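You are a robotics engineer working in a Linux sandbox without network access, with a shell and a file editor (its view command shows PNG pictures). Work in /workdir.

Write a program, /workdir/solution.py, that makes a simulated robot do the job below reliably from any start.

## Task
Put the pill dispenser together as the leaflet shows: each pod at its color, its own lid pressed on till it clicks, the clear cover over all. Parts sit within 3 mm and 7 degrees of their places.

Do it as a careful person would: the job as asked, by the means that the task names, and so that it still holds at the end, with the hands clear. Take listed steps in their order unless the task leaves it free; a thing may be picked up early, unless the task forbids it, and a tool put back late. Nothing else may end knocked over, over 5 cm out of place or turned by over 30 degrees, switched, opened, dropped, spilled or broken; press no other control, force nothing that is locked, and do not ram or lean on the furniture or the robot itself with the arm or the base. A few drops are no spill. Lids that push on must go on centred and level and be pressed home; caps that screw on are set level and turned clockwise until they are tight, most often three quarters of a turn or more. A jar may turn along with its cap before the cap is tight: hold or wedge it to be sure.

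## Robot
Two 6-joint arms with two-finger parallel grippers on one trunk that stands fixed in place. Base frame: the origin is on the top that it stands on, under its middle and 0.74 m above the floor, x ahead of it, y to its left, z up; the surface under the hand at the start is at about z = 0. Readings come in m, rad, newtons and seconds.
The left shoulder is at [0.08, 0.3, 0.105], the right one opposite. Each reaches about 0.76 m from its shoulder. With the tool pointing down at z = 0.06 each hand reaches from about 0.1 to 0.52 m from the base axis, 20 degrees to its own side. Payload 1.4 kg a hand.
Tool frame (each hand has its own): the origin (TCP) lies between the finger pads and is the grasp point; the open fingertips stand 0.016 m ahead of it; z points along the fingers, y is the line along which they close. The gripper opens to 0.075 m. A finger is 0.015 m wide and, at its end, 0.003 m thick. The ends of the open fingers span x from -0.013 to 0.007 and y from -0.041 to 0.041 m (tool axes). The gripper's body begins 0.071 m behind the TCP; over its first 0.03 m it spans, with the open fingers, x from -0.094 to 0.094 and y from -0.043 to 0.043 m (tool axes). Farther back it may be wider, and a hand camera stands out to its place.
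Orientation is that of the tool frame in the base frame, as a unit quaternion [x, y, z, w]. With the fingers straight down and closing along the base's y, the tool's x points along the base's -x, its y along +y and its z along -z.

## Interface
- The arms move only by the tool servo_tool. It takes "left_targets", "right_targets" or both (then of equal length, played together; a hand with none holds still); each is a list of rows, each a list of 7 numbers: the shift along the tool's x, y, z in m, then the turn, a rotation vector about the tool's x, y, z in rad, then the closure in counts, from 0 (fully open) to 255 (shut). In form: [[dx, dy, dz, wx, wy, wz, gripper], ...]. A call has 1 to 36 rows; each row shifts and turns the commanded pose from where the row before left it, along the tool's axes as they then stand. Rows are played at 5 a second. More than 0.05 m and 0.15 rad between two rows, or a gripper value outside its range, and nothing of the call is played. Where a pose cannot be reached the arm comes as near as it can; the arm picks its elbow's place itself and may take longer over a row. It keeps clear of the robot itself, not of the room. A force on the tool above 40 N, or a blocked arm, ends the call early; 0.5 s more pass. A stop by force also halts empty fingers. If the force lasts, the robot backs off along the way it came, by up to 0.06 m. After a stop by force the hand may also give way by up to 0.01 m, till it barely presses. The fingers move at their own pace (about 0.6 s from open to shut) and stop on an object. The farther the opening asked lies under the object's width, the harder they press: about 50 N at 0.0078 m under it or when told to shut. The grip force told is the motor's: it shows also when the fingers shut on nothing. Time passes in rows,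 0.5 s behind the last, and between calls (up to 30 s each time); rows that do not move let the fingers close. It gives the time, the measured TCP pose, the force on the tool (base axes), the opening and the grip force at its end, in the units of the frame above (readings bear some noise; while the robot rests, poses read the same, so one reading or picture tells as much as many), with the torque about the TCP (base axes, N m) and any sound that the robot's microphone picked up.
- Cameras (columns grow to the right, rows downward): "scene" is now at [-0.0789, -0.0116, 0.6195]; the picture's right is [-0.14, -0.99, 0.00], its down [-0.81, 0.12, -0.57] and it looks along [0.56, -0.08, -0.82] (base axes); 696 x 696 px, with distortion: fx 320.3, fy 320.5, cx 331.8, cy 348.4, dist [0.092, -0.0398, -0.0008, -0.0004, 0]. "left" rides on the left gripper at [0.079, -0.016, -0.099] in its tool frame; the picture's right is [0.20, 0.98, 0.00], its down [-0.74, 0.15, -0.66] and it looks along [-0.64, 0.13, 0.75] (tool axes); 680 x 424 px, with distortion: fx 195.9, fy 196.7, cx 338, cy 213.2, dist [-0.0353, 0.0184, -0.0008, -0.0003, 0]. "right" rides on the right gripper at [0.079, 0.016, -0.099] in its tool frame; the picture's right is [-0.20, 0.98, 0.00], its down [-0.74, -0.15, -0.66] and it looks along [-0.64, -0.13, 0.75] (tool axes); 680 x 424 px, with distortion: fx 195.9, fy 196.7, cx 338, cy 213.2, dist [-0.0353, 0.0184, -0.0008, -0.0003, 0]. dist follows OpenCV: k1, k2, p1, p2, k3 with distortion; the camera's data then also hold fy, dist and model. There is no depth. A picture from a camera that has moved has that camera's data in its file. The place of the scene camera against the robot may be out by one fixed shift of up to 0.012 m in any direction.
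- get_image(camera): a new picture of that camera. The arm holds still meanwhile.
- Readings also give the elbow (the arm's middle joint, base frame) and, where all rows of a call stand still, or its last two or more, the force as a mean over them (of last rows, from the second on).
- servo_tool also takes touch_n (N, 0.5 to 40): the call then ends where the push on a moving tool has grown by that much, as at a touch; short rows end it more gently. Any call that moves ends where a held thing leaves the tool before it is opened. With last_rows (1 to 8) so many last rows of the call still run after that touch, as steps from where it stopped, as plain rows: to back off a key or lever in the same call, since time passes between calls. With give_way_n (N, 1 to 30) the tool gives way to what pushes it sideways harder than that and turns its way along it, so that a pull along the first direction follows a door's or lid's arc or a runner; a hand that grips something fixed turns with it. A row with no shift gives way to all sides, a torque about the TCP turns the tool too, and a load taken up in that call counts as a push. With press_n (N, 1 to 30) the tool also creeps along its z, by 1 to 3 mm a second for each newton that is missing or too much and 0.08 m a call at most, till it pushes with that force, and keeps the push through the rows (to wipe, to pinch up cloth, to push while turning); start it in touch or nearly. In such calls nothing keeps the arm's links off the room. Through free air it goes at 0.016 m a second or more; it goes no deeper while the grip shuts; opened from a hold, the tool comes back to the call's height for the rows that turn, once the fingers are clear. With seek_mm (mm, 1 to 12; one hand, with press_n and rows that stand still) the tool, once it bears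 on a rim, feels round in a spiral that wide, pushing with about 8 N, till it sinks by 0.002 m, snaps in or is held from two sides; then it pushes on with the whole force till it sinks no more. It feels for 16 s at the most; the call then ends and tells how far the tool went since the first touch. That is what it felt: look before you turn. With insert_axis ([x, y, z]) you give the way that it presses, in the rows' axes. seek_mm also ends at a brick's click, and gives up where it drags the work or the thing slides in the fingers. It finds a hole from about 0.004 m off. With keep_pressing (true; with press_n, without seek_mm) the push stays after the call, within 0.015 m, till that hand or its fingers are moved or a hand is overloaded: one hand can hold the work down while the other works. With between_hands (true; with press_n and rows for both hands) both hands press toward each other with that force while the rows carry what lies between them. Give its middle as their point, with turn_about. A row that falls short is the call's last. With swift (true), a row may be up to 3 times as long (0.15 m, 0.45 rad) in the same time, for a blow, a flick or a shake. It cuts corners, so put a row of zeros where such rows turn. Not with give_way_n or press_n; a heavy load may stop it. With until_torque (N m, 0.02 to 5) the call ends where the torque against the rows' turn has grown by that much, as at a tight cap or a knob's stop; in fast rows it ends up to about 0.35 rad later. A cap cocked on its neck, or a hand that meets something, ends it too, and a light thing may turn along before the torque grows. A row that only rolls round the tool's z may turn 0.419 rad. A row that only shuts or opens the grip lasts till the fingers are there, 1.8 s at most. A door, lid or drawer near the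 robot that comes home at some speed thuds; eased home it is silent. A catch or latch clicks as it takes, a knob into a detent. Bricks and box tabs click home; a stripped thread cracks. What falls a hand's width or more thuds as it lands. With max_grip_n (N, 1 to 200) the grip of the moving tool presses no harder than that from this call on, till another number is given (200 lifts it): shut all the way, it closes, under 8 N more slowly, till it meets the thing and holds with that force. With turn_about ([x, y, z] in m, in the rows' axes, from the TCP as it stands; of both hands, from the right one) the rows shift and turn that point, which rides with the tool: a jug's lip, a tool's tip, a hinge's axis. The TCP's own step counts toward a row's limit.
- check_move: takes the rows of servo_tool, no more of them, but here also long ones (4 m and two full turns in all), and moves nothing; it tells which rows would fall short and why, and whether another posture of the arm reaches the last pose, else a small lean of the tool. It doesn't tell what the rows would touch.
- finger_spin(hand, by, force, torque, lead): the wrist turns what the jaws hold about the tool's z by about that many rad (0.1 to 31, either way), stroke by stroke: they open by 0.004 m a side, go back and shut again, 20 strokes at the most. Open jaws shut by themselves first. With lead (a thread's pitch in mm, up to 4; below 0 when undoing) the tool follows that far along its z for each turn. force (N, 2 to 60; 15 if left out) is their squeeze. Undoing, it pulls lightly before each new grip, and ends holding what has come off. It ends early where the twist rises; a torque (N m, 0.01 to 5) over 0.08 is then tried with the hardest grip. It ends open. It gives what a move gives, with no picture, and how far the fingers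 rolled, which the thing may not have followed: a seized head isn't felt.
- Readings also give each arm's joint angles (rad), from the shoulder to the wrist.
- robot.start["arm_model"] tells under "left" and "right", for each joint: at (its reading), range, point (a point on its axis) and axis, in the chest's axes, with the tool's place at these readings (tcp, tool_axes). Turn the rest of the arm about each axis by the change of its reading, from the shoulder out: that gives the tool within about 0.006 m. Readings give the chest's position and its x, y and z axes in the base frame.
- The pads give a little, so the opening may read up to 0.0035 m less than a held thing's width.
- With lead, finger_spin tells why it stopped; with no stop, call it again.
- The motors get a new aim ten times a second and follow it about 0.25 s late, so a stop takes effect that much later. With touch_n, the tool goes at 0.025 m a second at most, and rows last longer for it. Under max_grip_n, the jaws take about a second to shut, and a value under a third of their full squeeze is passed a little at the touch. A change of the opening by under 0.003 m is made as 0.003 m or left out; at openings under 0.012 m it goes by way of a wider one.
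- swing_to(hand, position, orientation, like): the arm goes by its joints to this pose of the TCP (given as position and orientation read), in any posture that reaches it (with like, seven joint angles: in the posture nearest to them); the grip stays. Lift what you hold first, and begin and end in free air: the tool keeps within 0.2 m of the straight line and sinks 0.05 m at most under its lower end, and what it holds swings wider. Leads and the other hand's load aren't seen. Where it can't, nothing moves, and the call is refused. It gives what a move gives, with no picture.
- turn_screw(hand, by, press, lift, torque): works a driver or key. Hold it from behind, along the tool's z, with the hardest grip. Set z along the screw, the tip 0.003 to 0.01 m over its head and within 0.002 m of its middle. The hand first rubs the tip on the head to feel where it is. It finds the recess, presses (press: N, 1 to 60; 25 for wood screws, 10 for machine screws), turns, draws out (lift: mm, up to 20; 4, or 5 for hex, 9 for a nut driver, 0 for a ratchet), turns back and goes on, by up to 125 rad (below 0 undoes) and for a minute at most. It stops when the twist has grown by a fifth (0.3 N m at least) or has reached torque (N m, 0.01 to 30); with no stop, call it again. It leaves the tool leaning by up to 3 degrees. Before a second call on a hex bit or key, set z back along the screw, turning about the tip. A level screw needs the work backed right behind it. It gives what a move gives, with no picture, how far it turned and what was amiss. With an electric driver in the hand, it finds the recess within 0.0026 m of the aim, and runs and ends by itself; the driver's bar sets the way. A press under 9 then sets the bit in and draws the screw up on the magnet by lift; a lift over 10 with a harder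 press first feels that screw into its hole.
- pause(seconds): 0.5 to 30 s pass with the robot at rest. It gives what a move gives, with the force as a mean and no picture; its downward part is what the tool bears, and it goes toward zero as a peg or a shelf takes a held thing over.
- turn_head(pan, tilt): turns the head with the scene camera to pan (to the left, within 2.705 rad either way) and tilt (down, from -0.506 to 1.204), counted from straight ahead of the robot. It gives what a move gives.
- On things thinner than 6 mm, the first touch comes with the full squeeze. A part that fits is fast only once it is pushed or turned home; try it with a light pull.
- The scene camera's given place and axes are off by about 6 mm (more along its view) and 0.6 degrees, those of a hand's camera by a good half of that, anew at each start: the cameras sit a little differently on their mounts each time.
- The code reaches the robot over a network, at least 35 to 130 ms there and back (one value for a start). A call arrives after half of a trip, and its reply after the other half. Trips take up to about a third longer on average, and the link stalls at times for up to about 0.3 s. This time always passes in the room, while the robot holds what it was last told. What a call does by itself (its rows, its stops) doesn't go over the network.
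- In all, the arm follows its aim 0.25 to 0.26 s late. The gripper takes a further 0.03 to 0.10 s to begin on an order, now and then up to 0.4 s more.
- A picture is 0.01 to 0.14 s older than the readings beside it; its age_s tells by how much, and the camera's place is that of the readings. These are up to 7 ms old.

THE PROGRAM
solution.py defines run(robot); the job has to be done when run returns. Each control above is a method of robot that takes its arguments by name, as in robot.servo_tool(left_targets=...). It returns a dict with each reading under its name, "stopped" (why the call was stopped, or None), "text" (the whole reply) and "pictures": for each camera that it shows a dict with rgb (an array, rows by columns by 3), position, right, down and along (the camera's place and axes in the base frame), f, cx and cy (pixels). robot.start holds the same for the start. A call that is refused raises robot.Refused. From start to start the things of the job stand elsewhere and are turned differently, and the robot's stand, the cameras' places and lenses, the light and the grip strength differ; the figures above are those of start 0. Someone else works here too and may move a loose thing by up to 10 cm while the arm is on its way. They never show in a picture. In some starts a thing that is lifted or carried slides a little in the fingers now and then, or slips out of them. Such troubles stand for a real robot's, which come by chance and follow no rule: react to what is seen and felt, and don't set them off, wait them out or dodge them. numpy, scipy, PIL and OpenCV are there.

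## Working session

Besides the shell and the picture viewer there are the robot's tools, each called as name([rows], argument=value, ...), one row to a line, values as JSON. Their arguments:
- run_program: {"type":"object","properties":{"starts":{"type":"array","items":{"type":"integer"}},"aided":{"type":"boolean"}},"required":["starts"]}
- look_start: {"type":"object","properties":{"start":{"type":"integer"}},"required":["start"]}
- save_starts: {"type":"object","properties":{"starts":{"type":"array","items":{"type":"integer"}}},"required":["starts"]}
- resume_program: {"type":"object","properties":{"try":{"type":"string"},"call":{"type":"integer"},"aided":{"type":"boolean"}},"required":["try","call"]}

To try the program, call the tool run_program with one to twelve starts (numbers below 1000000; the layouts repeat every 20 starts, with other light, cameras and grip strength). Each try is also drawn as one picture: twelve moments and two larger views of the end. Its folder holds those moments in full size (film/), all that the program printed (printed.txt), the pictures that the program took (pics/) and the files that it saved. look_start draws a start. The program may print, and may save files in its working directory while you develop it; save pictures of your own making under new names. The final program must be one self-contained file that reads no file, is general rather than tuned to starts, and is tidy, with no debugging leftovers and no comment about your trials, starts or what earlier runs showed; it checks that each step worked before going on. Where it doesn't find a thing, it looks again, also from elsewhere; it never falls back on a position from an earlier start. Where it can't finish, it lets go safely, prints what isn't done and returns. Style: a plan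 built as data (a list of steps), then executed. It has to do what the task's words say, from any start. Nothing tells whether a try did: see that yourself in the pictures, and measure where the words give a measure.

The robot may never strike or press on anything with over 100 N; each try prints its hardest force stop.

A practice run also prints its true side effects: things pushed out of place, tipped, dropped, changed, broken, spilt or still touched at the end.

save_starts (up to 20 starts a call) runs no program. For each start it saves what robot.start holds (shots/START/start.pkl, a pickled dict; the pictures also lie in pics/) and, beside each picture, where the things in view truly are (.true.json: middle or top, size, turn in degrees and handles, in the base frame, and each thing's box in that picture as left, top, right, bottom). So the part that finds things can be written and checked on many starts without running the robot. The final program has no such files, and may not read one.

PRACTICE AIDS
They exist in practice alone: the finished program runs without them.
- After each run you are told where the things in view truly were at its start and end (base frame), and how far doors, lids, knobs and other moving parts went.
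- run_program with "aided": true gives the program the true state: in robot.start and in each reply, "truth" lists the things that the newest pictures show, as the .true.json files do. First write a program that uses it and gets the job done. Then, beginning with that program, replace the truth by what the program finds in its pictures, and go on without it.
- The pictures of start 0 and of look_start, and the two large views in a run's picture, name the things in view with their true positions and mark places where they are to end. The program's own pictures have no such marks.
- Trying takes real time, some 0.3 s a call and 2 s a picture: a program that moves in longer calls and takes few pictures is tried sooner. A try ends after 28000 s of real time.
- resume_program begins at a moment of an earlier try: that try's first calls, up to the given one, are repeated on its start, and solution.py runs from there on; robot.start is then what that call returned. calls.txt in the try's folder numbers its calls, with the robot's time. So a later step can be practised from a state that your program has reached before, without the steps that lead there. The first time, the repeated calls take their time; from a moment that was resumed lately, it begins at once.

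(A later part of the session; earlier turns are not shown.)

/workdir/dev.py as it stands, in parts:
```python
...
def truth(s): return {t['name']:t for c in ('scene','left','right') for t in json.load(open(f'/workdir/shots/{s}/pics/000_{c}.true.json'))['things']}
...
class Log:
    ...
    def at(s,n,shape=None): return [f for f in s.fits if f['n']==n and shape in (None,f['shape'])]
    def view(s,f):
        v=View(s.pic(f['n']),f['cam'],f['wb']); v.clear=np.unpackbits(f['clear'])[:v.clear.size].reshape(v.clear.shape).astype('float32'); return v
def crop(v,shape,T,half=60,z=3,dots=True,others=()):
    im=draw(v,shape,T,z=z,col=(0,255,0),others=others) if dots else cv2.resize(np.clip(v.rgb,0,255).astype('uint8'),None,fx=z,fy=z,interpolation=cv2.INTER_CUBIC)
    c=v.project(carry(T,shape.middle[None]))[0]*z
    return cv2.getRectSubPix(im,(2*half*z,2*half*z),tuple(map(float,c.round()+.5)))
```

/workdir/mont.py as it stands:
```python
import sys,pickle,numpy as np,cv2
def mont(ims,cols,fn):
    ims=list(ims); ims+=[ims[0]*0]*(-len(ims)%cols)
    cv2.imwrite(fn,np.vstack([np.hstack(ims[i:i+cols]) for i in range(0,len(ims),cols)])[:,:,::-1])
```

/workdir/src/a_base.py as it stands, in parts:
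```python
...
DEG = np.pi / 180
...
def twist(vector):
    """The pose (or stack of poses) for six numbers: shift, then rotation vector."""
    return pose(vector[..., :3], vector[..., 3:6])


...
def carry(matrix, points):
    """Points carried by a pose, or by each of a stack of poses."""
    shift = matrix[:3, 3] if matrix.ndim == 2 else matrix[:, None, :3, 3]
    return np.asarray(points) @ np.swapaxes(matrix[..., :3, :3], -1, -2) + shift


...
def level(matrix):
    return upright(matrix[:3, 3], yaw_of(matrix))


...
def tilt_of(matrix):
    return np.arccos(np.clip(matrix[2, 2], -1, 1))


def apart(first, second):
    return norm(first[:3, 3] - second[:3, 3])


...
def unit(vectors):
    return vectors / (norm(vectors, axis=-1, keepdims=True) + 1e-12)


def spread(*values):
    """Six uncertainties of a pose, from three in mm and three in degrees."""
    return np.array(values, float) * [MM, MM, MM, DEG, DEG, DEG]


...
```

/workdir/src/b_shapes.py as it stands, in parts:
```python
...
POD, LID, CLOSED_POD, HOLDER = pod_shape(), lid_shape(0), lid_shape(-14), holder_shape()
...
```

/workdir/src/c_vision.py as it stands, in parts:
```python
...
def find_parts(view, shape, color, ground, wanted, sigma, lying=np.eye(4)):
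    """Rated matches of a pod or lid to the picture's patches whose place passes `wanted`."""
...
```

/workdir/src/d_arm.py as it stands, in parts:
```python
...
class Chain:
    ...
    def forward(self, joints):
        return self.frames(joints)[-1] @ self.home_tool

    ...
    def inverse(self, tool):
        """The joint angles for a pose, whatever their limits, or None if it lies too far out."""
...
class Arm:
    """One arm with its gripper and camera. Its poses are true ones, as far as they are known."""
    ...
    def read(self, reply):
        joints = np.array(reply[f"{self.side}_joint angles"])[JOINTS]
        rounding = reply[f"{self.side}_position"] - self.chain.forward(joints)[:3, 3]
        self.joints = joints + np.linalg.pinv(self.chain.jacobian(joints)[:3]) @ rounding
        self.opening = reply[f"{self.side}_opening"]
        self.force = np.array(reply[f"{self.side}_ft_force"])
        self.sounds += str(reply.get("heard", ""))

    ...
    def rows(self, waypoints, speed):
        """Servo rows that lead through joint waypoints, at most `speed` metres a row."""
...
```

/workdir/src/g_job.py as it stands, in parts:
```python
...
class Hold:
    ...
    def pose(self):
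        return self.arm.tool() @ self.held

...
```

```bash
cd /workdir; for k in "pod straight" "pod wiggle" "lid straight" "lid wiggle"; do echo $k; grep -h "RESULT teal $k" runs/008*/notes.txt | sed 's/.*miss//; s/end//' | awk '{print $1,$2,$4,$5,$6,$12,$13}' | tr -d '[<]' | sort -k7 | paste - - - ; done; grep -h DRIFT runs/008*/notes.txt | head
```

```text
pod straight
-1.9 0.5 -3.0 0.5 6.4 9.2 FAIL	-4.1 6.6 -1.6 2.6 6.5 18.0 FAIL	0.8 -3.1 1.0 -3.0 5.6 13.2 FAIL
1.6 -0.3 -1.3 -2.2 5.0 16.6 FAIL	1.6 4.3 3.3 -1.8 5.5 8.2 FAIL	1.7 -1.2 3.5 -0.3 6.7 12.1 FAIL
3.3 -0.9 -0.0 -0.8 4.6 9.5 FAIL	4.7 1.4 1.2 0.8 5.2 10.3 FAIL	5.0 -0.4 0.2 -0.5 4.7 8.6 FAIL
6.4 2.4 -2.6 -1.6 6.5 11.9 FAIL	-0.2 -1.0 -0.3 1.5 0.4 5.6 OK	-0.3 -2.3 1.0 -0.4 -0.1 2.2 OK
-0.9 0.3 -0.8 0.8 0.6 0.0 OK	-1.0 -1.1 0.1 -0.7 -0.0 7.7 OK	-1.8 -0.7 -0.3 -0.1 -0.2 2.7 OK
-2.5 0.3 -0.4 -0.6 2.0 0.0 OK	0.9 1.7 0.2 0.8 0.4 6.1 OK	1.0 0.1 0.3 1.3 0.8 7.8 OK
1.4 -1.9 0.8 -0.4 0.6 8.8 OK	1.8 -1.2 0.4 -1.3 -0.1 10.0 OK	1.9 -0.0 -0.3 0.6 -0.8 2.9 OK
1.9 -1.4 0.3 -1.1 -0.5 1.7 OK	2.7 -0.3 0.9 0.2 -0.0 6.4 OK	4.4 2.0 -1.0 -0.2 -0.2 1.9 OK
pod wiggle
-0.1 -0.8 9.4 -0.8 5.1 11.4 FAIL	-1.4 2.1 -4.3 -0.0 6.0 16.9 FAIL	-1.9 -1.2 4.5 0.3 6.0 9.1 FAIL
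-2.0 -0.6 4.1 0.5 5.2 9.1 FAIL	1.8 -2.3 0.5 -4.3 5.1 15.3 FAIL	4.5 2.4 2.9 2.4 6.0 18.5 FAIL
4.9 -1.5 -0.1 -4.9 5.8 15.1 FAIL	6.1 -0.5 0.1 -2.8 5.0 16.1 FAIL	6.2 -0.6 -0.7 -2.7 6.3 13.3 FAIL
-0.1 0.7 -1.7 0.2 0.5 4.7 OK	-0.6 0.9 -1.5 1.5 0.1 7.5 OK	-0.8 1.5 -0.8 0.1 0.4 9.4 OK
-0.9 -0.3 -0.7 0.2 0.5 8.2 OK	-0.9 -2.4 -1.4 0.6 0.5 2.6 OK	-1.0 -0.2 -1.6 0.9 0.2 6.6 OK
-1.1 0.7 -0.8 0.5 0.3 5.8 OK	-1.8 -0.9 -0.4 -1.7 -0.2 6.5 OK	0.1 -0.5 -0.5 -0.1 0.4 3.9 OK
0.2 0.0 1.1 0.0 -0.2 7.4 OK	0.2 3.1 -0.1 0.5 -0.1 5.9 OK	0.9 -1.2 0.1 -0.3 -0.1 0.7 OK
1.8 -0.0 -0.7 1.6 0.3 2.2 OK	2.4 3.7 -2.0 0.7 0.6 -1.5 OK	4.0 -1.6 -0.2 0.0 2.4 4.5 OK
lid straight
-0.5 3.1 0.1 1.3 5.8 7.4 FAIL	-1.2 -2.4 -1.4 -1.4 4.2 6.1 FAIL	-1.3 0.4 0.3 -1.2 4.1 2.6 FAIL
-1.5 -0.8 0.7 -0.9 6.5 18.2 FAIL	-3.2 2.2 -3.5 1.7 7.4 15.2 FAIL	-4.6 -1.3 -5.8 -0.4 7.6 14.2 FAIL
0.0 1.2 -2.7 0.4 6.6 11.9 FAIL	0.1 0.1 -0.3 0.6 4.4 13.3 FAIL	1.6 -0.7 2.8 -0.8 6.2 18.1 FAIL
11.1 -5.6 6.6 -4.8 4.1 8.3 FAIL	2.1 -0.3 2.5 -1.2 6.6 12.6 FAIL	3.2 2.3 0.9 1.8 5.8 13.2 FAIL
7.0 -6.1 5.7 -4.8 4.6 9.1 FAIL	7.6 -3.6 5.5 -3.2 4.4 8.4 FAIL	-0.5 0.6 0.3 -0.0 2.5 1.7 OK
-0.8 -0.7 -1.7 -0.2 2.6 7.9 OK	-0.8 0.8 -0.6 -1.1 3.6 3.2 OK	-1.1 -0.4 -0.1 0.7 1.1 3.8 OK
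-1.7 -1.9 -0.3 -0.9 2.4 11.4 OK	-1.7 1.9 -1.9 0.7 2.4 8.5 OK	-2.7 -3.1 1.4 -0.2 2.9 4.9 OK
0.4 0.4 1.2 -1.5 3.4 1.1 OK	0.4 3.6 -1.2 -0.5 3.1 0.6 OK	2.0 -0.7 -0.2 -0.2 2.1 4.5 OK
lid wiggle
-0.6 1.8 0.5 0.9 6.7 14.2 FAIL	-1.8 -2.8 -1.3 -2.2 6.0 14.2 FAIL	-3.3 -1.1 -3.8 -0.8 7.5 9.5 FAIL
1.2 -2.7 -1.5 -1.4 6.8 18.0 FAIL	1.4 -0.8 -2.8 0.4 6.4 15.5 FAIL	4.2 -5.0 3.6 -5.2 4.5 12.8 FAIL
4.8 -7.1 1.0 -6.5 5.3 10.0 FAIL	5.3 -4.4 4.3 -3.0 4.4 12.9 FAIL	-0.4 0.7 0.8 -0.3 2.1 -1.8 OK
-0.7 -1.7 0.9 0.0 1.4 11.0 OK	-0.7 0.7 -1.2 1.5 2.3 0.9 OK	-1.0 0.4 0.0 0.4 1.9 4.6 OK
-1.1 0.2 0.9 0.9 1.6 1.1 OK	-1.3 -0.2 -1.4 -1.2 2.0 8.7 OK	-1.4 0.7 -0.6 0.5 2.2 7.0 OK
-2.2 -0.8 -2.5 -0.4 2.8 9.5 OK	-2.2 0.2 -1.1 -0.2 2.5 5.0 OK	-2.8 -0.9 -0.7 0.1 3.2 4.1 OK
-3.8 1.2 -0.8 -0.4 1.6 3.4 OK	0.1 -1.3 -0.5 -1.1 1.1 6.0 OK	0.2 -3.1 0.8 -1.3 1.6 4.6 OK
0.8 -0.1 -0.1 -1.6 2.2 9.6 OK	1.5 -0.3 1.2 -0.1 2.7 5.2 OK	1.6 -0.4 1.0 -0.3 2.6 7.1 OK
```

```bash
cd /workdir; cat >> dev.py <<'E'
def aims(L):
    """per servo call: n, side, aim before, aim after, joints before, joints after, force, rows"""
    class R: start=L.start
    A={s:Arm(R,s) for s in('left','right')}; T={s:A[s].chain.forward(A[s].aim) for s in A}; out=[]
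    for n,(name,k,o) in enumerate(L.log,1):
        if name not in('servo_tool','swing_to'): continue
        s=k.get('hand') or ('left' if 'left_targets' in k else 'right'); a=A[s]; a0=a.chain.inverse(T[s]); q0=a.joints.copy(); a.read(o)
        if name=='swing_to': T[s]=pose(k['position'],Rotation.from_quat(k['orientation']).as_rotvec())
        else:
            for r in k[s+'_targets']: T[s]=T[s]@twist(np.array(r[:6],float))
        if o['stopped']: T[s]=a.chain.forward(a.joints)
        out.append(dict(n=n,s=s,a0=a0,a1=a.chain.inverse(T[s]),q0=q0,q1=a.joints.copy(),F=a.force,k=k,arm=a,t=o['t'],o=o))
    return out
E
cat > d1.py <<'E'
exec(open('dev.py').read())
np.set_printoptions(precision=0,formatter={'float':lambda x:'%4.0f'%x})
L=Log('008_start6')
for d in aims(L):
    if 33<=d['n']<=82:
        c=d['arm'].chain
        print(d['n'],'da',(d['a1']-d['a0'])*1e3,'dq',(d['q1']-d['q0'])*1e3,'lag',(d['a1']-d['q1'])*1e3,'mm',(c.forward(d['q1'])-c.forward(d['a1']))[:3,3]*1e3,'F',d['F'])
E
python3 d1.py
```

```text
33 da [  -4  -23  -52   76   -5    3] dq [  -1  -15  -48   60   -1   -0] lag [   0   -4   -6   13    1   -0] mm [   1   -0   -3] F [   0   -0   -3]
34 da [ 588  373 -715  345   -3  474] dq [ 585  377 -749  379   -5  466] lag [   4   -9   28  -22    2    8] mm [   2    1    3] F [  -5    7   -1]
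36 da [  -7  -22  113  -88   -7   -7] dq [  -2  -19  128  -99   -0    0] lag [  -2  -11   12  -10   -5    1] mm [  -0    0   -2] F [   4   -7    1]
37 da [  -2  -12   33  -31   -5    1] dq [  -3   -1   14  -18   -4   -0] lag [  -0  -22   31  -23   -6    1] mm [   1   -0   -1] F [   4   -8    1]
39 da [   2  -18   76  -68    2    3] dq [   3  -39   78  -58    6    0] lag [  -1   -1   30  -33  -10    5] mm [   1    1    7] F [   2   -5   13]
40 da [   1    4 -114  115   10   -5] dq [   0    3  -79   71   -0    0] lag [  -1    0   -5   11    0   -0] mm [   1   -1   -1] F [  -2    3   -2]
41 da [   3   33  -15   -9   -4    7] dq [   1   28  -19    5   -2    1] lag [   1    6   -2   -3   -2    6] mm [   1    1    2] F [  -0    1    1]
42 da [   1    5   20  -24   -2    6] dq [   1    6   18  -24    0   -0] lag [   2    5    0   -2   -5   12] mm [   2    1    2] F [  -0    0    2]
44 da [   5    0   33  -29    1    8] dq [   6    4   25  -22    1   14] lag [   1    1    8   -9   -5    6] mm [   1    1    3] F [  -1    3    1]
45 da [  -0    0   23  -23   -0   -0] dq [  -2   -4   22  -22   -2    4] lag [   2    5   10  -10   -3    2] mm [   1    1    5] F [  -4    6    4]
46 da [  -2   -2  -94   92    3   -2] dq [  -1   11  -94   81    2   -2] lag [   1   -8    9    0   -2    2] mm [   2   -1   -1] F [  -3    5   -2]
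47 da [   1    2   16  -16    2  -10] dq [   0   -2   24  -13    1   -0] lag [   1   -5    1   -2   -1   -9] mm [  -0    1   -2] F [   4   -3    1]
48 da [   1   -6   22  -23   -1   -8] dq [   2   -1   21  -23    1   -5] lag [   0   -9    2   -2   -2  -12] mm [  -0    1   -3] F [   5   -6    0]
50 da [  24   52  -67   52   73   21] dq [  24   44  -81   59   63    0] lag [   1   -0   15   -9    8    9] mm [   0   -1    3] F [   0   -0    1]
51 da [  20   23  -38   16   -1   20] dq [  19   15  -18    5    9   17] lag [   2    7   -4    2   -1   11] mm [   1    1    2] F [  -2    3    1]
52 da [ -43  -78  150 -114  -76  -44] dq [ -41  -76  132 -103  -79  -19] lag [  -0    5   14  -10    1  -14] mm [  -0   -1    6] F [   2   -6   12]
53 da [  -0    1 -104   94   -1   14] dq [   0   12  -95   80   -0   -2] lag [  -0   -6    5    4    0    2] mm [   1   -2   -2] F [  -2    2   -2]
54 da [   1    4   39  -23    4   -1] dq [  -2    0   39  -14   -0   -0] lag [   3   -3    5   -5    4    1] mm [   0    1   -0] F [   3   -4    1]
55 da [   3   -4   27  -26    4    1] dq [   4   -1   21  -18    2    0] lag [   1   -6   10  -12    6    2] mm [  -1    1   -0] F [   3   -3    1]
57 da [  -4   -1   17  -18    2    0] dq [  -5    1    6  -13    0   -0] lag [   3   -8   21  -17    8    2] mm [   0   -0    2] F [   1   -3    2]
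58 da [   0    0    0    0    0    0] dq [   8   58  -56   39   16    7] lag [  -5  -67   77  -56   -8   -5] mm [  -0   -1   -8] F [  -5    8    6]
59 da [  -0    1  -81   80   -0   -0] dq [  -2   15  -91   24   -3   -0] lag [  -4  -81   87   -0   -5   -5] mm [   8  -13  -14] F [  -5    7   -2]
60 da [   5   74  -92   63    8    5] dq [   0   -1  -10   52    2   -0] lag [   1   -5    5   10    1    0] mm [   2   -3   -2] F [   2   -0   -0]
61 da [ -10  -57  110  -90  -14  -10] dq [  -8  -54  108  -70   -5    0] lag [  -1   -8    7  -10   -7  -10] mm [  -0    1   -1] F [   4   -6    1]
62 da [  -1  -10   30  -31   -7  -10] dq [  -2  -16   43  -38   -8  -12] lag [   1   -2   -6   -2   -5   -9] mm [  -0    2   -2] F [   4   -8    1]
64 da [  -1   50  -42   -9   -2    3] dq [   1   33  -47   -1   -0    0] lag [  -1   15   -1   -9   -7   -6] mm [  -0    2    7] F [   4   -4   13]
65 da [   0   -3 -100   98    7    5] dq [  -2   13 -105   87   -0    0] lag [   1   -1    4    2    0   -0] mm [   1   -1    0] F [  -2    2   -1]
66 da [   2   -9   60  -36   -2    6] dq [   2   -8   70  -33    0   -0] lag [   1   -3   -6   -0   -2    6] mm [   0    2   -2] F [   4   -6    1]
67 da [   1   -5   18  -22   -2    6] dq [   1   -7   24  -24   -0    2] lag [   1   -1  -11    1   -4   10] mm [  -0    2   -3] F [   4   -6    0]
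69 da [   4   -6   36  -34    1    7] dq [   4    2    3  -15    0    5] lag [   1   -9   22  -18   -3   12] mm [   1    0    2] F [  -0    0    1]
70 da [   0   -1   25  -24    0    0] dq [  -0  -10   49  -39   -3    7] lag [   1    0   -3   -3    0    5] mm [  -0    1   -0] F [   4   -4    3]
71 da [  -1    7  -90   88   -0   -5] dq [  -2    2  -84   73    1   -0] lag [   1    5   -8   12   -1   -0] mm [   1   -1    0] F [  -4    6   -2]
72 da [   2    8    3   -6    4   -4] dq [   2   11   -6   11    2   -2] lag [   1    2    1   -5    1   -2] mm [  -0    1    1] F [  -1    2    1]
73 da [   1   -0   25  -27    1   -2] dq [   1    8    6  -16    0   -0] lag [   1   -5   20  -15    2   -3] mm [   0   -0    3] F [  -0    1    1]
75 da [  27   61  -61   48   77   20] dq [  28   43  -51   28   63   12] lag [   0   13   10    5   16    4] mm [   0   -5    7] F [   2   -5   15]
76 da [  19   26  -45   20   -1   19] dq [  17   21  -35   25   28   11] lag [   2   18    0   -0  -13   13] mm [   4    1    8] F [  -0    2   10]
77 da [ -42  -90  174 -127  -76  -43] dq [ -39  -89  158 -120  -80  -19] lag [  -1   17   16   -7   -8  -12] mm [   2   -2   11] F [   2   -4   20]
78 da [   1   -6 -116   96    8   12] dq [  -0   16  -92   77    1   -2] lag [   0   -5   -7   11   -1    2] mm [   1   -1   -4] F [  -1    1   -2]
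79 da [  -6    3   40  -15  -10  -13] dq [  -7    1   21    6   -7   -5] lag [   1   -2   11  -10   -4   -6] mm [   0    1    2] F [   0   -2    2]
80 da [   1   -5   35  -32   -4   -6] dq [   1   -2   37  -28   -1   -7] lag [   0   -5    9  -14   -8   -5] mm [   0    2    1] F [   4   -6    4]
82 da [  -5   -7   13  -19   -6    1] dq [  -4   -6   13  -10   -6   -0] lag [  -1   -5    9  -24   -8   -4] mm [  -2    4    1] F [   1   -2    3]
```

```bash
cd /workdir; cat > d2.py <<'E'
exec(open('dev.py').read())
np.set_printoptions(formatter={'float':lambda x:'%5.1f'%x})
for s in (1,2,5,6,7,9,12,19):
    L=Log(f'008_start{s}'); D={d['n']:d for d in aims(L)}; rows={}
    for n in sorted({f['n'] for f in L.fits if f['shape']=='HOLDER' and f['n']>30}):
        f=L.at(n,'HOLDER')[-1]; d=D.get(n-1)
        if d is None or d['k'].get(d['s']+'_targets')[0][6]<250 or len(d['k'][d['s']+'_targets'])>6: continue
        c=d['arm'].chain; Tq,Ta=c.forward(d['q1']),c.forward(d['a1'])
        rad=unit((Ta[:3,3]-c.base)*(1,1,0)); B=np.array([rad,np.cross((0,0,1),rad),(0,0,1)])
        tool_h=inv(f['pose'])@f['cam']@inv(d['arm'].mount)   # tool in holder frame
        p=(0,0,.025); Hr=level(f['expected'])[:3,:3]
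        rows.setdefault(d['s'],[]).append(np.r_[B@(carry(Tq,p)-carry(Ta,p)),B@(Hr@carry(tool_h,p)-carry(Tq,p)),d['a1']-d['q1'],norm(Ta[:2,3]-c.base[:2])/10,(c.limits[3,1]-abs(d['a1'][3]))/10]*1e3)
    for k,r in rows.items():
        r=np.array(r)[:12]; dd=np.diff(r[:,3:6],axis=0)
        print(s,k[0],len(r),'read-aim',r[:,:3].mean(0),r[:,:3].std(0),'vis-read',np.median(abs(dd),0)*1.05,'lag sd',r[:,6:12].std(0),r[0,12:])
E
python3 d2.py
```

```text
1 l 12 read-aim [ -1.5   0.2   0.1] [  0.6   0.9   2.1] vis-read [  1.1   1.1   1.1] lag sd [  1.3   4.9   6.6   5.0   4.7   4.7] [ 46.9  24.9]
1 r 12 read-aim [ -0.3  -2.4  -1.8] [  1.1   1.5   1.5] vis-read [  2.3   1.9   0.2] lag sd [  2.1   3.6   7.8   6.8   5.5   6.7] [ 34.1   1.3]
2 l 12 read-aim [ -1.9   0.3  -2.2] [  1.0   1.4   1.5] vis-read [  0.7   1.2   0.3] lag sd [  1.3   6.7  12.4   7.5   5.0   9.8] [ 48.8  15.5]
2 r 12 read-aim [ -1.3   1.6   1.6] [  0.6   1.6   0.6] vis-read [  1.0   1.0   0.1] lag sd [  3.4   4.6   6.5   5.7   4.8   6.7] [ 33.4  41.7]
5 l 12 read-aim [ -1.8   0.3  -0.1] [  0.9   1.1   1.8] vis-read [  0.8   1.3   0.5] lag sd [  0.8   4.5   7.3   4.2   5.7   6.4] [ 44.0   9.6]
5 r 10 read-aim [ -2.0   0.1   1.8] [  0.6   1.0   0.9] vis-read [  1.3   1.1   0.4] lag sd [  0.8   4.6   5.2   5.2   5.7   5.8] [ 39.2  28.1]
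6 l 12 read-aim [ -1.2   0.7  -0.6] [  1.0   0.8   1.8] vis-read [  1.4   1.2   0.5] lag sd [  0.9   6.8  12.3   7.6   4.5   8.8] [ 42.7  20.8]
6 r 12 read-aim [ -2.5  -4.8  -1.2] [  0.7   2.3   1.9] vis-read [  2.2   1.5   0.5] lag sd [  2.3   4.0   5.3   4.6   9.4   8.1] [ 36.7  24.1]
7 l 12 read-aim [ -1.6  -0.1   1.1] [  0.7   1.0   0.9] vis-read [  1.1   0.8   0.2] lag sd [  1.7   5.5   6.2   4.6   5.8   7.0] [ 38.0  46.0]
7 r 10 read-aim [ -2.8  -4.3  -3.4] [  0.9   1.3   1.3] vis-read [  1.1   0.7   0.4] lag sd [  1.0   4.6   7.1   5.4   6.8   7.2] [ 38.8  19.8]
9 l 12 read-aim [ -1.3  -0.0   0.7] [  0.8   1.6   1.2] vis-read [  2.2   1.3   0.5] lag sd [  2.6   5.5   5.4   4.2   6.6   8.6] [ 40.7  34.2]
12 l 12 read-aim [ -1.9   0.1  -0.5] [  0.5   0.9   1.8] vis-read [  1.2   0.5   0.8] lag sd [  1.1   8.9  13.5   7.9   4.7   6.0] [ 47.0  17.6]
12 r 12 read-aim [ -0.7  -3.0   0.9] [  0.6   1.7   0.6] vis-read [  1.6   1.3   0.2] lag sd [  4.0   4.0   5.0   5.0   5.5   6.0] [ 31.9  33.3]
19 l 12 read-aim [ -1.6   0.6   0.4] [  0.7   0.8   1.8] vis-read [  1.1   1.5   0.6] lag sd [  1.0   5.7   4.3   3.9   5.2   6.5] [ 40.5  29.2]
19 r 10 read-aim [ -2.6   0.4  -0.7] [  0.9   1.8   1.1] vis-read [  0.8   0.6   0.2] lag sd [  2.5   3.8   7.0   5.6   8.5   8.3] [ 34.3  30.2]
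```

```bash
cd /workdir; grep -A12 "plan teal lid" runs/008_start1/notes.txt | cut -c1-150 | head -16; grep -h "plan teal lid" runs/008_start{6,7,12}/notes.txt; cat > d1.py <<'E'
exec(open('dev.py').read())
np.set_printoptions(precision=0,formatter={'float':lambda x:'%5.0f'%x})
for s in (1,6,7):
  L=Log(f'008_start{s}'); k=0
  for d in aims(L):
    if d['s']=='right' and k<14:
        k+=1
        c=d['arm'].chain
        if k>5: print(s,d['n'],'a',(d['a1'])*1e3,'lag',(d['a1']-d['q1'])*1e3,'mm',(c.forward(d['q1'])-c.forward(d['a1']))[:3,3]*1e3)
print(c.limits.T*1e3)
E
python3 d1.py
```

```text
#123 plan teal lid right 0 0.042 0.061 0.00455 direct
#125 CHECK right hand would fall short: row 22 (row 22: the arm would meet the robot's body; short by 0.032 m and 0.0 rad; no clear posture reaches th
#125 plan teal lid right 0.08 0.042 0.061 0.165 direct
#126 CHECK right hand would fall short: row 21, 22 (row 21: the arm would meet the robot's body; short by 0.009 m and 0.0 rad; no clear posture reache
#126 plan teal lid right -0.15 0.042 0.061 0.305 direct
#129 sight teal lid 0.685 <135.2 -162.2 -7.8 13.8 -16.0 85.9>
#131 sight teal lid 0.611 <135.9 -159.9 -10.1 13.7 -24.6 83.1>
#132 at grasp <3.3 0.9 -4.0 -0.3 0.7 -0.6> [1.7 3.0 15.7]
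#133 gripped 41.2 <4.0 0.0 -4.5 -0.0 -25.6 -0.0>
#134 held 0.93 <1.7 1.0 -0.1 -0.0 0.0 -0.1> T[126, -165, -1] -94.0 0
#137 holder right 0.685 172 <1.0 0.5 1.9 -0.8 -0.5 0.6>
#137 miss <5.6 -3.9 13.9 -11.8 -13.1 -1.2> T[324, -89, 59] -106.0 16
#140 holder right 0.912 239 <5.6 0.8 -0.1 0.1 -0.2 -0.2>
#140 miss <11.1 -5.6 8.6 -10.5 -12.3 0.2> T[326, -89, 54] -104.0 16
#141 RESULT teal lid straight off [1.1 -0.5 0.0] miss [11.1 -5.6 8.6] end <6.6 -4.8 4.1 -9.3 -10.4 0.2> [4.2 5.5 8.3] FAIL 
#145 holder right 0.906 221 <-0.0 -0.1 -0.2 -0.2 -0.0 -0.1>
#136 plan teal lid right 0 0.042 0.061 0.0201 direct
#122 plan teal lid left 0 0.042 0.061 0.0435 direct
#123 plan teal lid right 0 0.042 0.061 0.0435 direct
#125 plan teal lid left 0 0.042 0.061 0.0507 direct
#126 plan teal lid right 0 0.042 0.061 0.0507 direct
#127 plan teal lid left 0.08 0.042 0.061 0.204 direct
#128 plan teal lid right 0.08 0.042 0.061 0.204 direct
#129 plan teal lid left 0.08 0.042 0.061 0.211 direct
#130 plan teal lid right 0.08 0.042 0.061 0.211 direct
#131 plan teal lid right -0.15 0.042 0.061 0.344 direct
#132 plan teal lid right -0.15 0.042 0.061 0.351 direct
#129 plan teal lid right 0 0.042 0.061 0.0118 direct
1 14 a [ -583  -218  1951  1355  1544   -27] lag [    6     2    -3     6    -4     3] mm [   -0    -2    -1]
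1 128 a [ 1192  -110  2274  1157  1585  -363] lag [    7     2    -6   -10     3    -3] mm [   -1    -4     0]
1 130 a [ 1197   -52  2324  1049  1583  -351] lag [    5     1    -9     1     1     3] mm [   -0    -3    -1]
1 132 a [ 1198    -1  2355   960  1582  -334] lag [    3     7    -0   -29     2    12] mm [   -2    -6     3]
1 133 a [ 1198    -1  2355   960  1582  -334] lag [    5    15    -6   -28     5     6] mm [   -2    -7     3]
1 135 a [ 1193   -55  2309  1079  1577  -340] lag [    2    -4   -10    17    -0     2] mm [    1     0    -3]
1 136 a [  864   683  1246  1513  1862  -445] lag [    3     5   -15    19    -1   -10] mm [    1    -0    -3]
1 138 a [  860   702  1229  1521  1860  -463] lag [    4    10   -23    21    -5   -11] mm [    0    -2    -2]
1 139 a [  864   714  1222  1523  1855  -473] lag [    6    11   -24    22    -8    -9] mm [    1    -3    -2]
6 14 a [ -591  -224  1964  1337  1543   -39] lag [    2     8   -11    13    -5    -6] mm [   -0    -1    -1]
6 139 a [  770   -84  2187  1067  1535  -346] lag [   -5     0   -18     8    -8   -20] mm [   -3    -3    -4]
6 141 a [  770   -54  2241   983  1535  -384] lag [    4   -10   -11    13    -7   -11] mm [    0    -2    -4]
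6 143 a [  770   -35  2278   920  1528  -380] lag [    3    -8    -8    10   -13    -6] mm [    1    -3    -3]
6 144 a [  770   -35  2278   920  1528  -380] lag [    3   -10    -8    11   -11    -5] mm [    1    -2    -4]
6 146 a [  766   -57  2230   996  1539  -375] lag [    5   -12   -12    29    -2    -0] mm [    2     0    -6]
6 147 a [  866   552  1338  1322  1585  -911] lag [    4     3   -15     3    -4   -10] mm [   -1    -4    -2]
6 149 a [  860   548  1363  1310  1582  -919] lag [    4    -1   -10     3    -5   -11] mm [   -0    -3    -2]
6 150 a [  863   549  1370  1294  1577  -930] lag [    4     0   -12    -1   -10   -15] mm [   -1    -5    -2]
7 14 a [ -570  -232  1943  1286  1566    10] lag [   -2     5     2    -0   -11    -6] mm [   -0    -1     1]
7 134 a [  995  -303  2397  1082  1437   984] lag [    9    -9    -2    -6   -17    12] mm [    2    -5    -2]
7 136 a [  989  -279  2474   981  1437   985] lag [    9     3   -10    -6   -14    11] mm [    1    -6    -2]
7 138 a [ 1000  -238  2514   886  1423   996] lag [    7    -1    -3   -11   -18     9] mm [    2    -5    -1]
7 139 a [ 1000  -238  2514   886  1423   996] lag [   11    -4    -3    -6   -15     8] mm [    2    -5    -2]
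7 141 a [  990  -275  2459   992  1438   988] lag [   16   -14    -3    12    -1     5] mm [    3    -0    -3]
7 142 a [ 1034   666  1172  1373  1655  -657] lag [    9   -10    11   -16     7   -11] mm [    0    -3    -1]
7 144 a [ 1031   666  1193  1358  1658  -666] lag [    6    -8    -7    -1     6   -13] mm [   -1    -3    -4]
7 145 a [ 1037   660  1203  1338  1664  -679] lag [    6    -7   -12    -1     4   -16] mm [   -1    -4    -5]
[[-2583 -1536    35 -1536    35 -2059]
 [ 3019  2059  3054  1536  3107  2059]]
```

```bash
cd /workdir; cat > c4.py <<'E'
exec(open('dev.py').read())
ims=[]
print([(s,n.split()[0]+n[-4:],t['tilt']) for s in range(20) for n,t in truth(s).items() if t.get('tilt',0)>2 and ('pod' in n)])
for s in (1,2,5,6,7,9,12,19):
    L=Log(f'008_start{s}'); ns=[int(l.split()[0][1:]) for l in open(f'runs/008_start{s}/notes.txt') if 'sight teal lid' in l]
    for n in ns[:2]:
        f=max(L.at(n,'LID'),key=lambda f:f['share']); v=L.view(f); g=f['expected']; out=[]
        for sg in (spread(10,10,4,.3,.3,15),spread(10,10,4,8,8,15)):
            r=find_parts(v,LID,'teal',g[2,3],lambda p:apart(p,g)<.1,sg)[0]; out+=[round(r[0],2),round(r[1].share,2),round(tilt_of(r[1].pose)/DEG),round(r[1].pose[2,3]*1e3)]
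        print(s,n,truth(s)['teal pod lid']['tilt'],*out)
    ims.append(crop(v,LID,f['pose'],half=45))
mont(ims,4,'v/a.png')
E
python3 c4.py
```

```text
[(1, 'orange pod', 9), (1, 'green pod', 11), (3, 'teal lid', 15), (4, 'blue pod', 9), (4, 'teal lid', 11), (4, 'purple lid', 13), (6, 'teal lid', 8), (9, 'blue pod', 16), (10, 'orange pod', 10), (11, 'teal lid', 11), (12, 'green pod', 15), (14, 'blue pod', 9), (15, 'orange pod', 11), (15, 'green pod', 18), (15, 'teal lid', 7), (16, 'green pod', 11), (17, 'blue pod', 13), (17, 'teal lid', 9), (19, 'teal lid', 9)]
1 129 0 0.6 0.79 0 -4 0.63 0.8 11 -10
1 131 0 0.58 0.77 0 -4 0.57 0.77 1 -4
2 126 0 0.62 0.81 0 -2 0.6 0.79 2 -2
2 128 0 0.6 0.81 0 -1 0.64 0.84 3 -2
5 126 0 0.75 1.0 0 -8 0.76 1.0 0 -9
5 128 0 0.75 0.97 0 -10 0.74 0.97 1 -9
6 140 8 0.5 0.66 0 4 0.62 0.83 10 2
6 142 8 0.52 0.71 0 3 0.59 0.81 9 3
7 135 0 0.56 0.77 0 -7 0.56 0.77 1 -6
7 137 0 0.55 0.86 0 -6 0.53 0.83 1 -7
9 126 0 0.58 0.79 0 -7 0.66 0.89 8 -8
9 128 0 0.59 0.8 0 -7 0.66 0.91 7 -8
12 133 0 0.75 0.98 0 3 0.75 0.98 2 3
12 135 0 0.53 0.94 0 4 0.54 0.96 3 3
19 127 9 0.46 0.61 0 4 0.57 0.78 9 4
19 129 9 0.45 0.61 0 5 0.61 0.85 8 5
```

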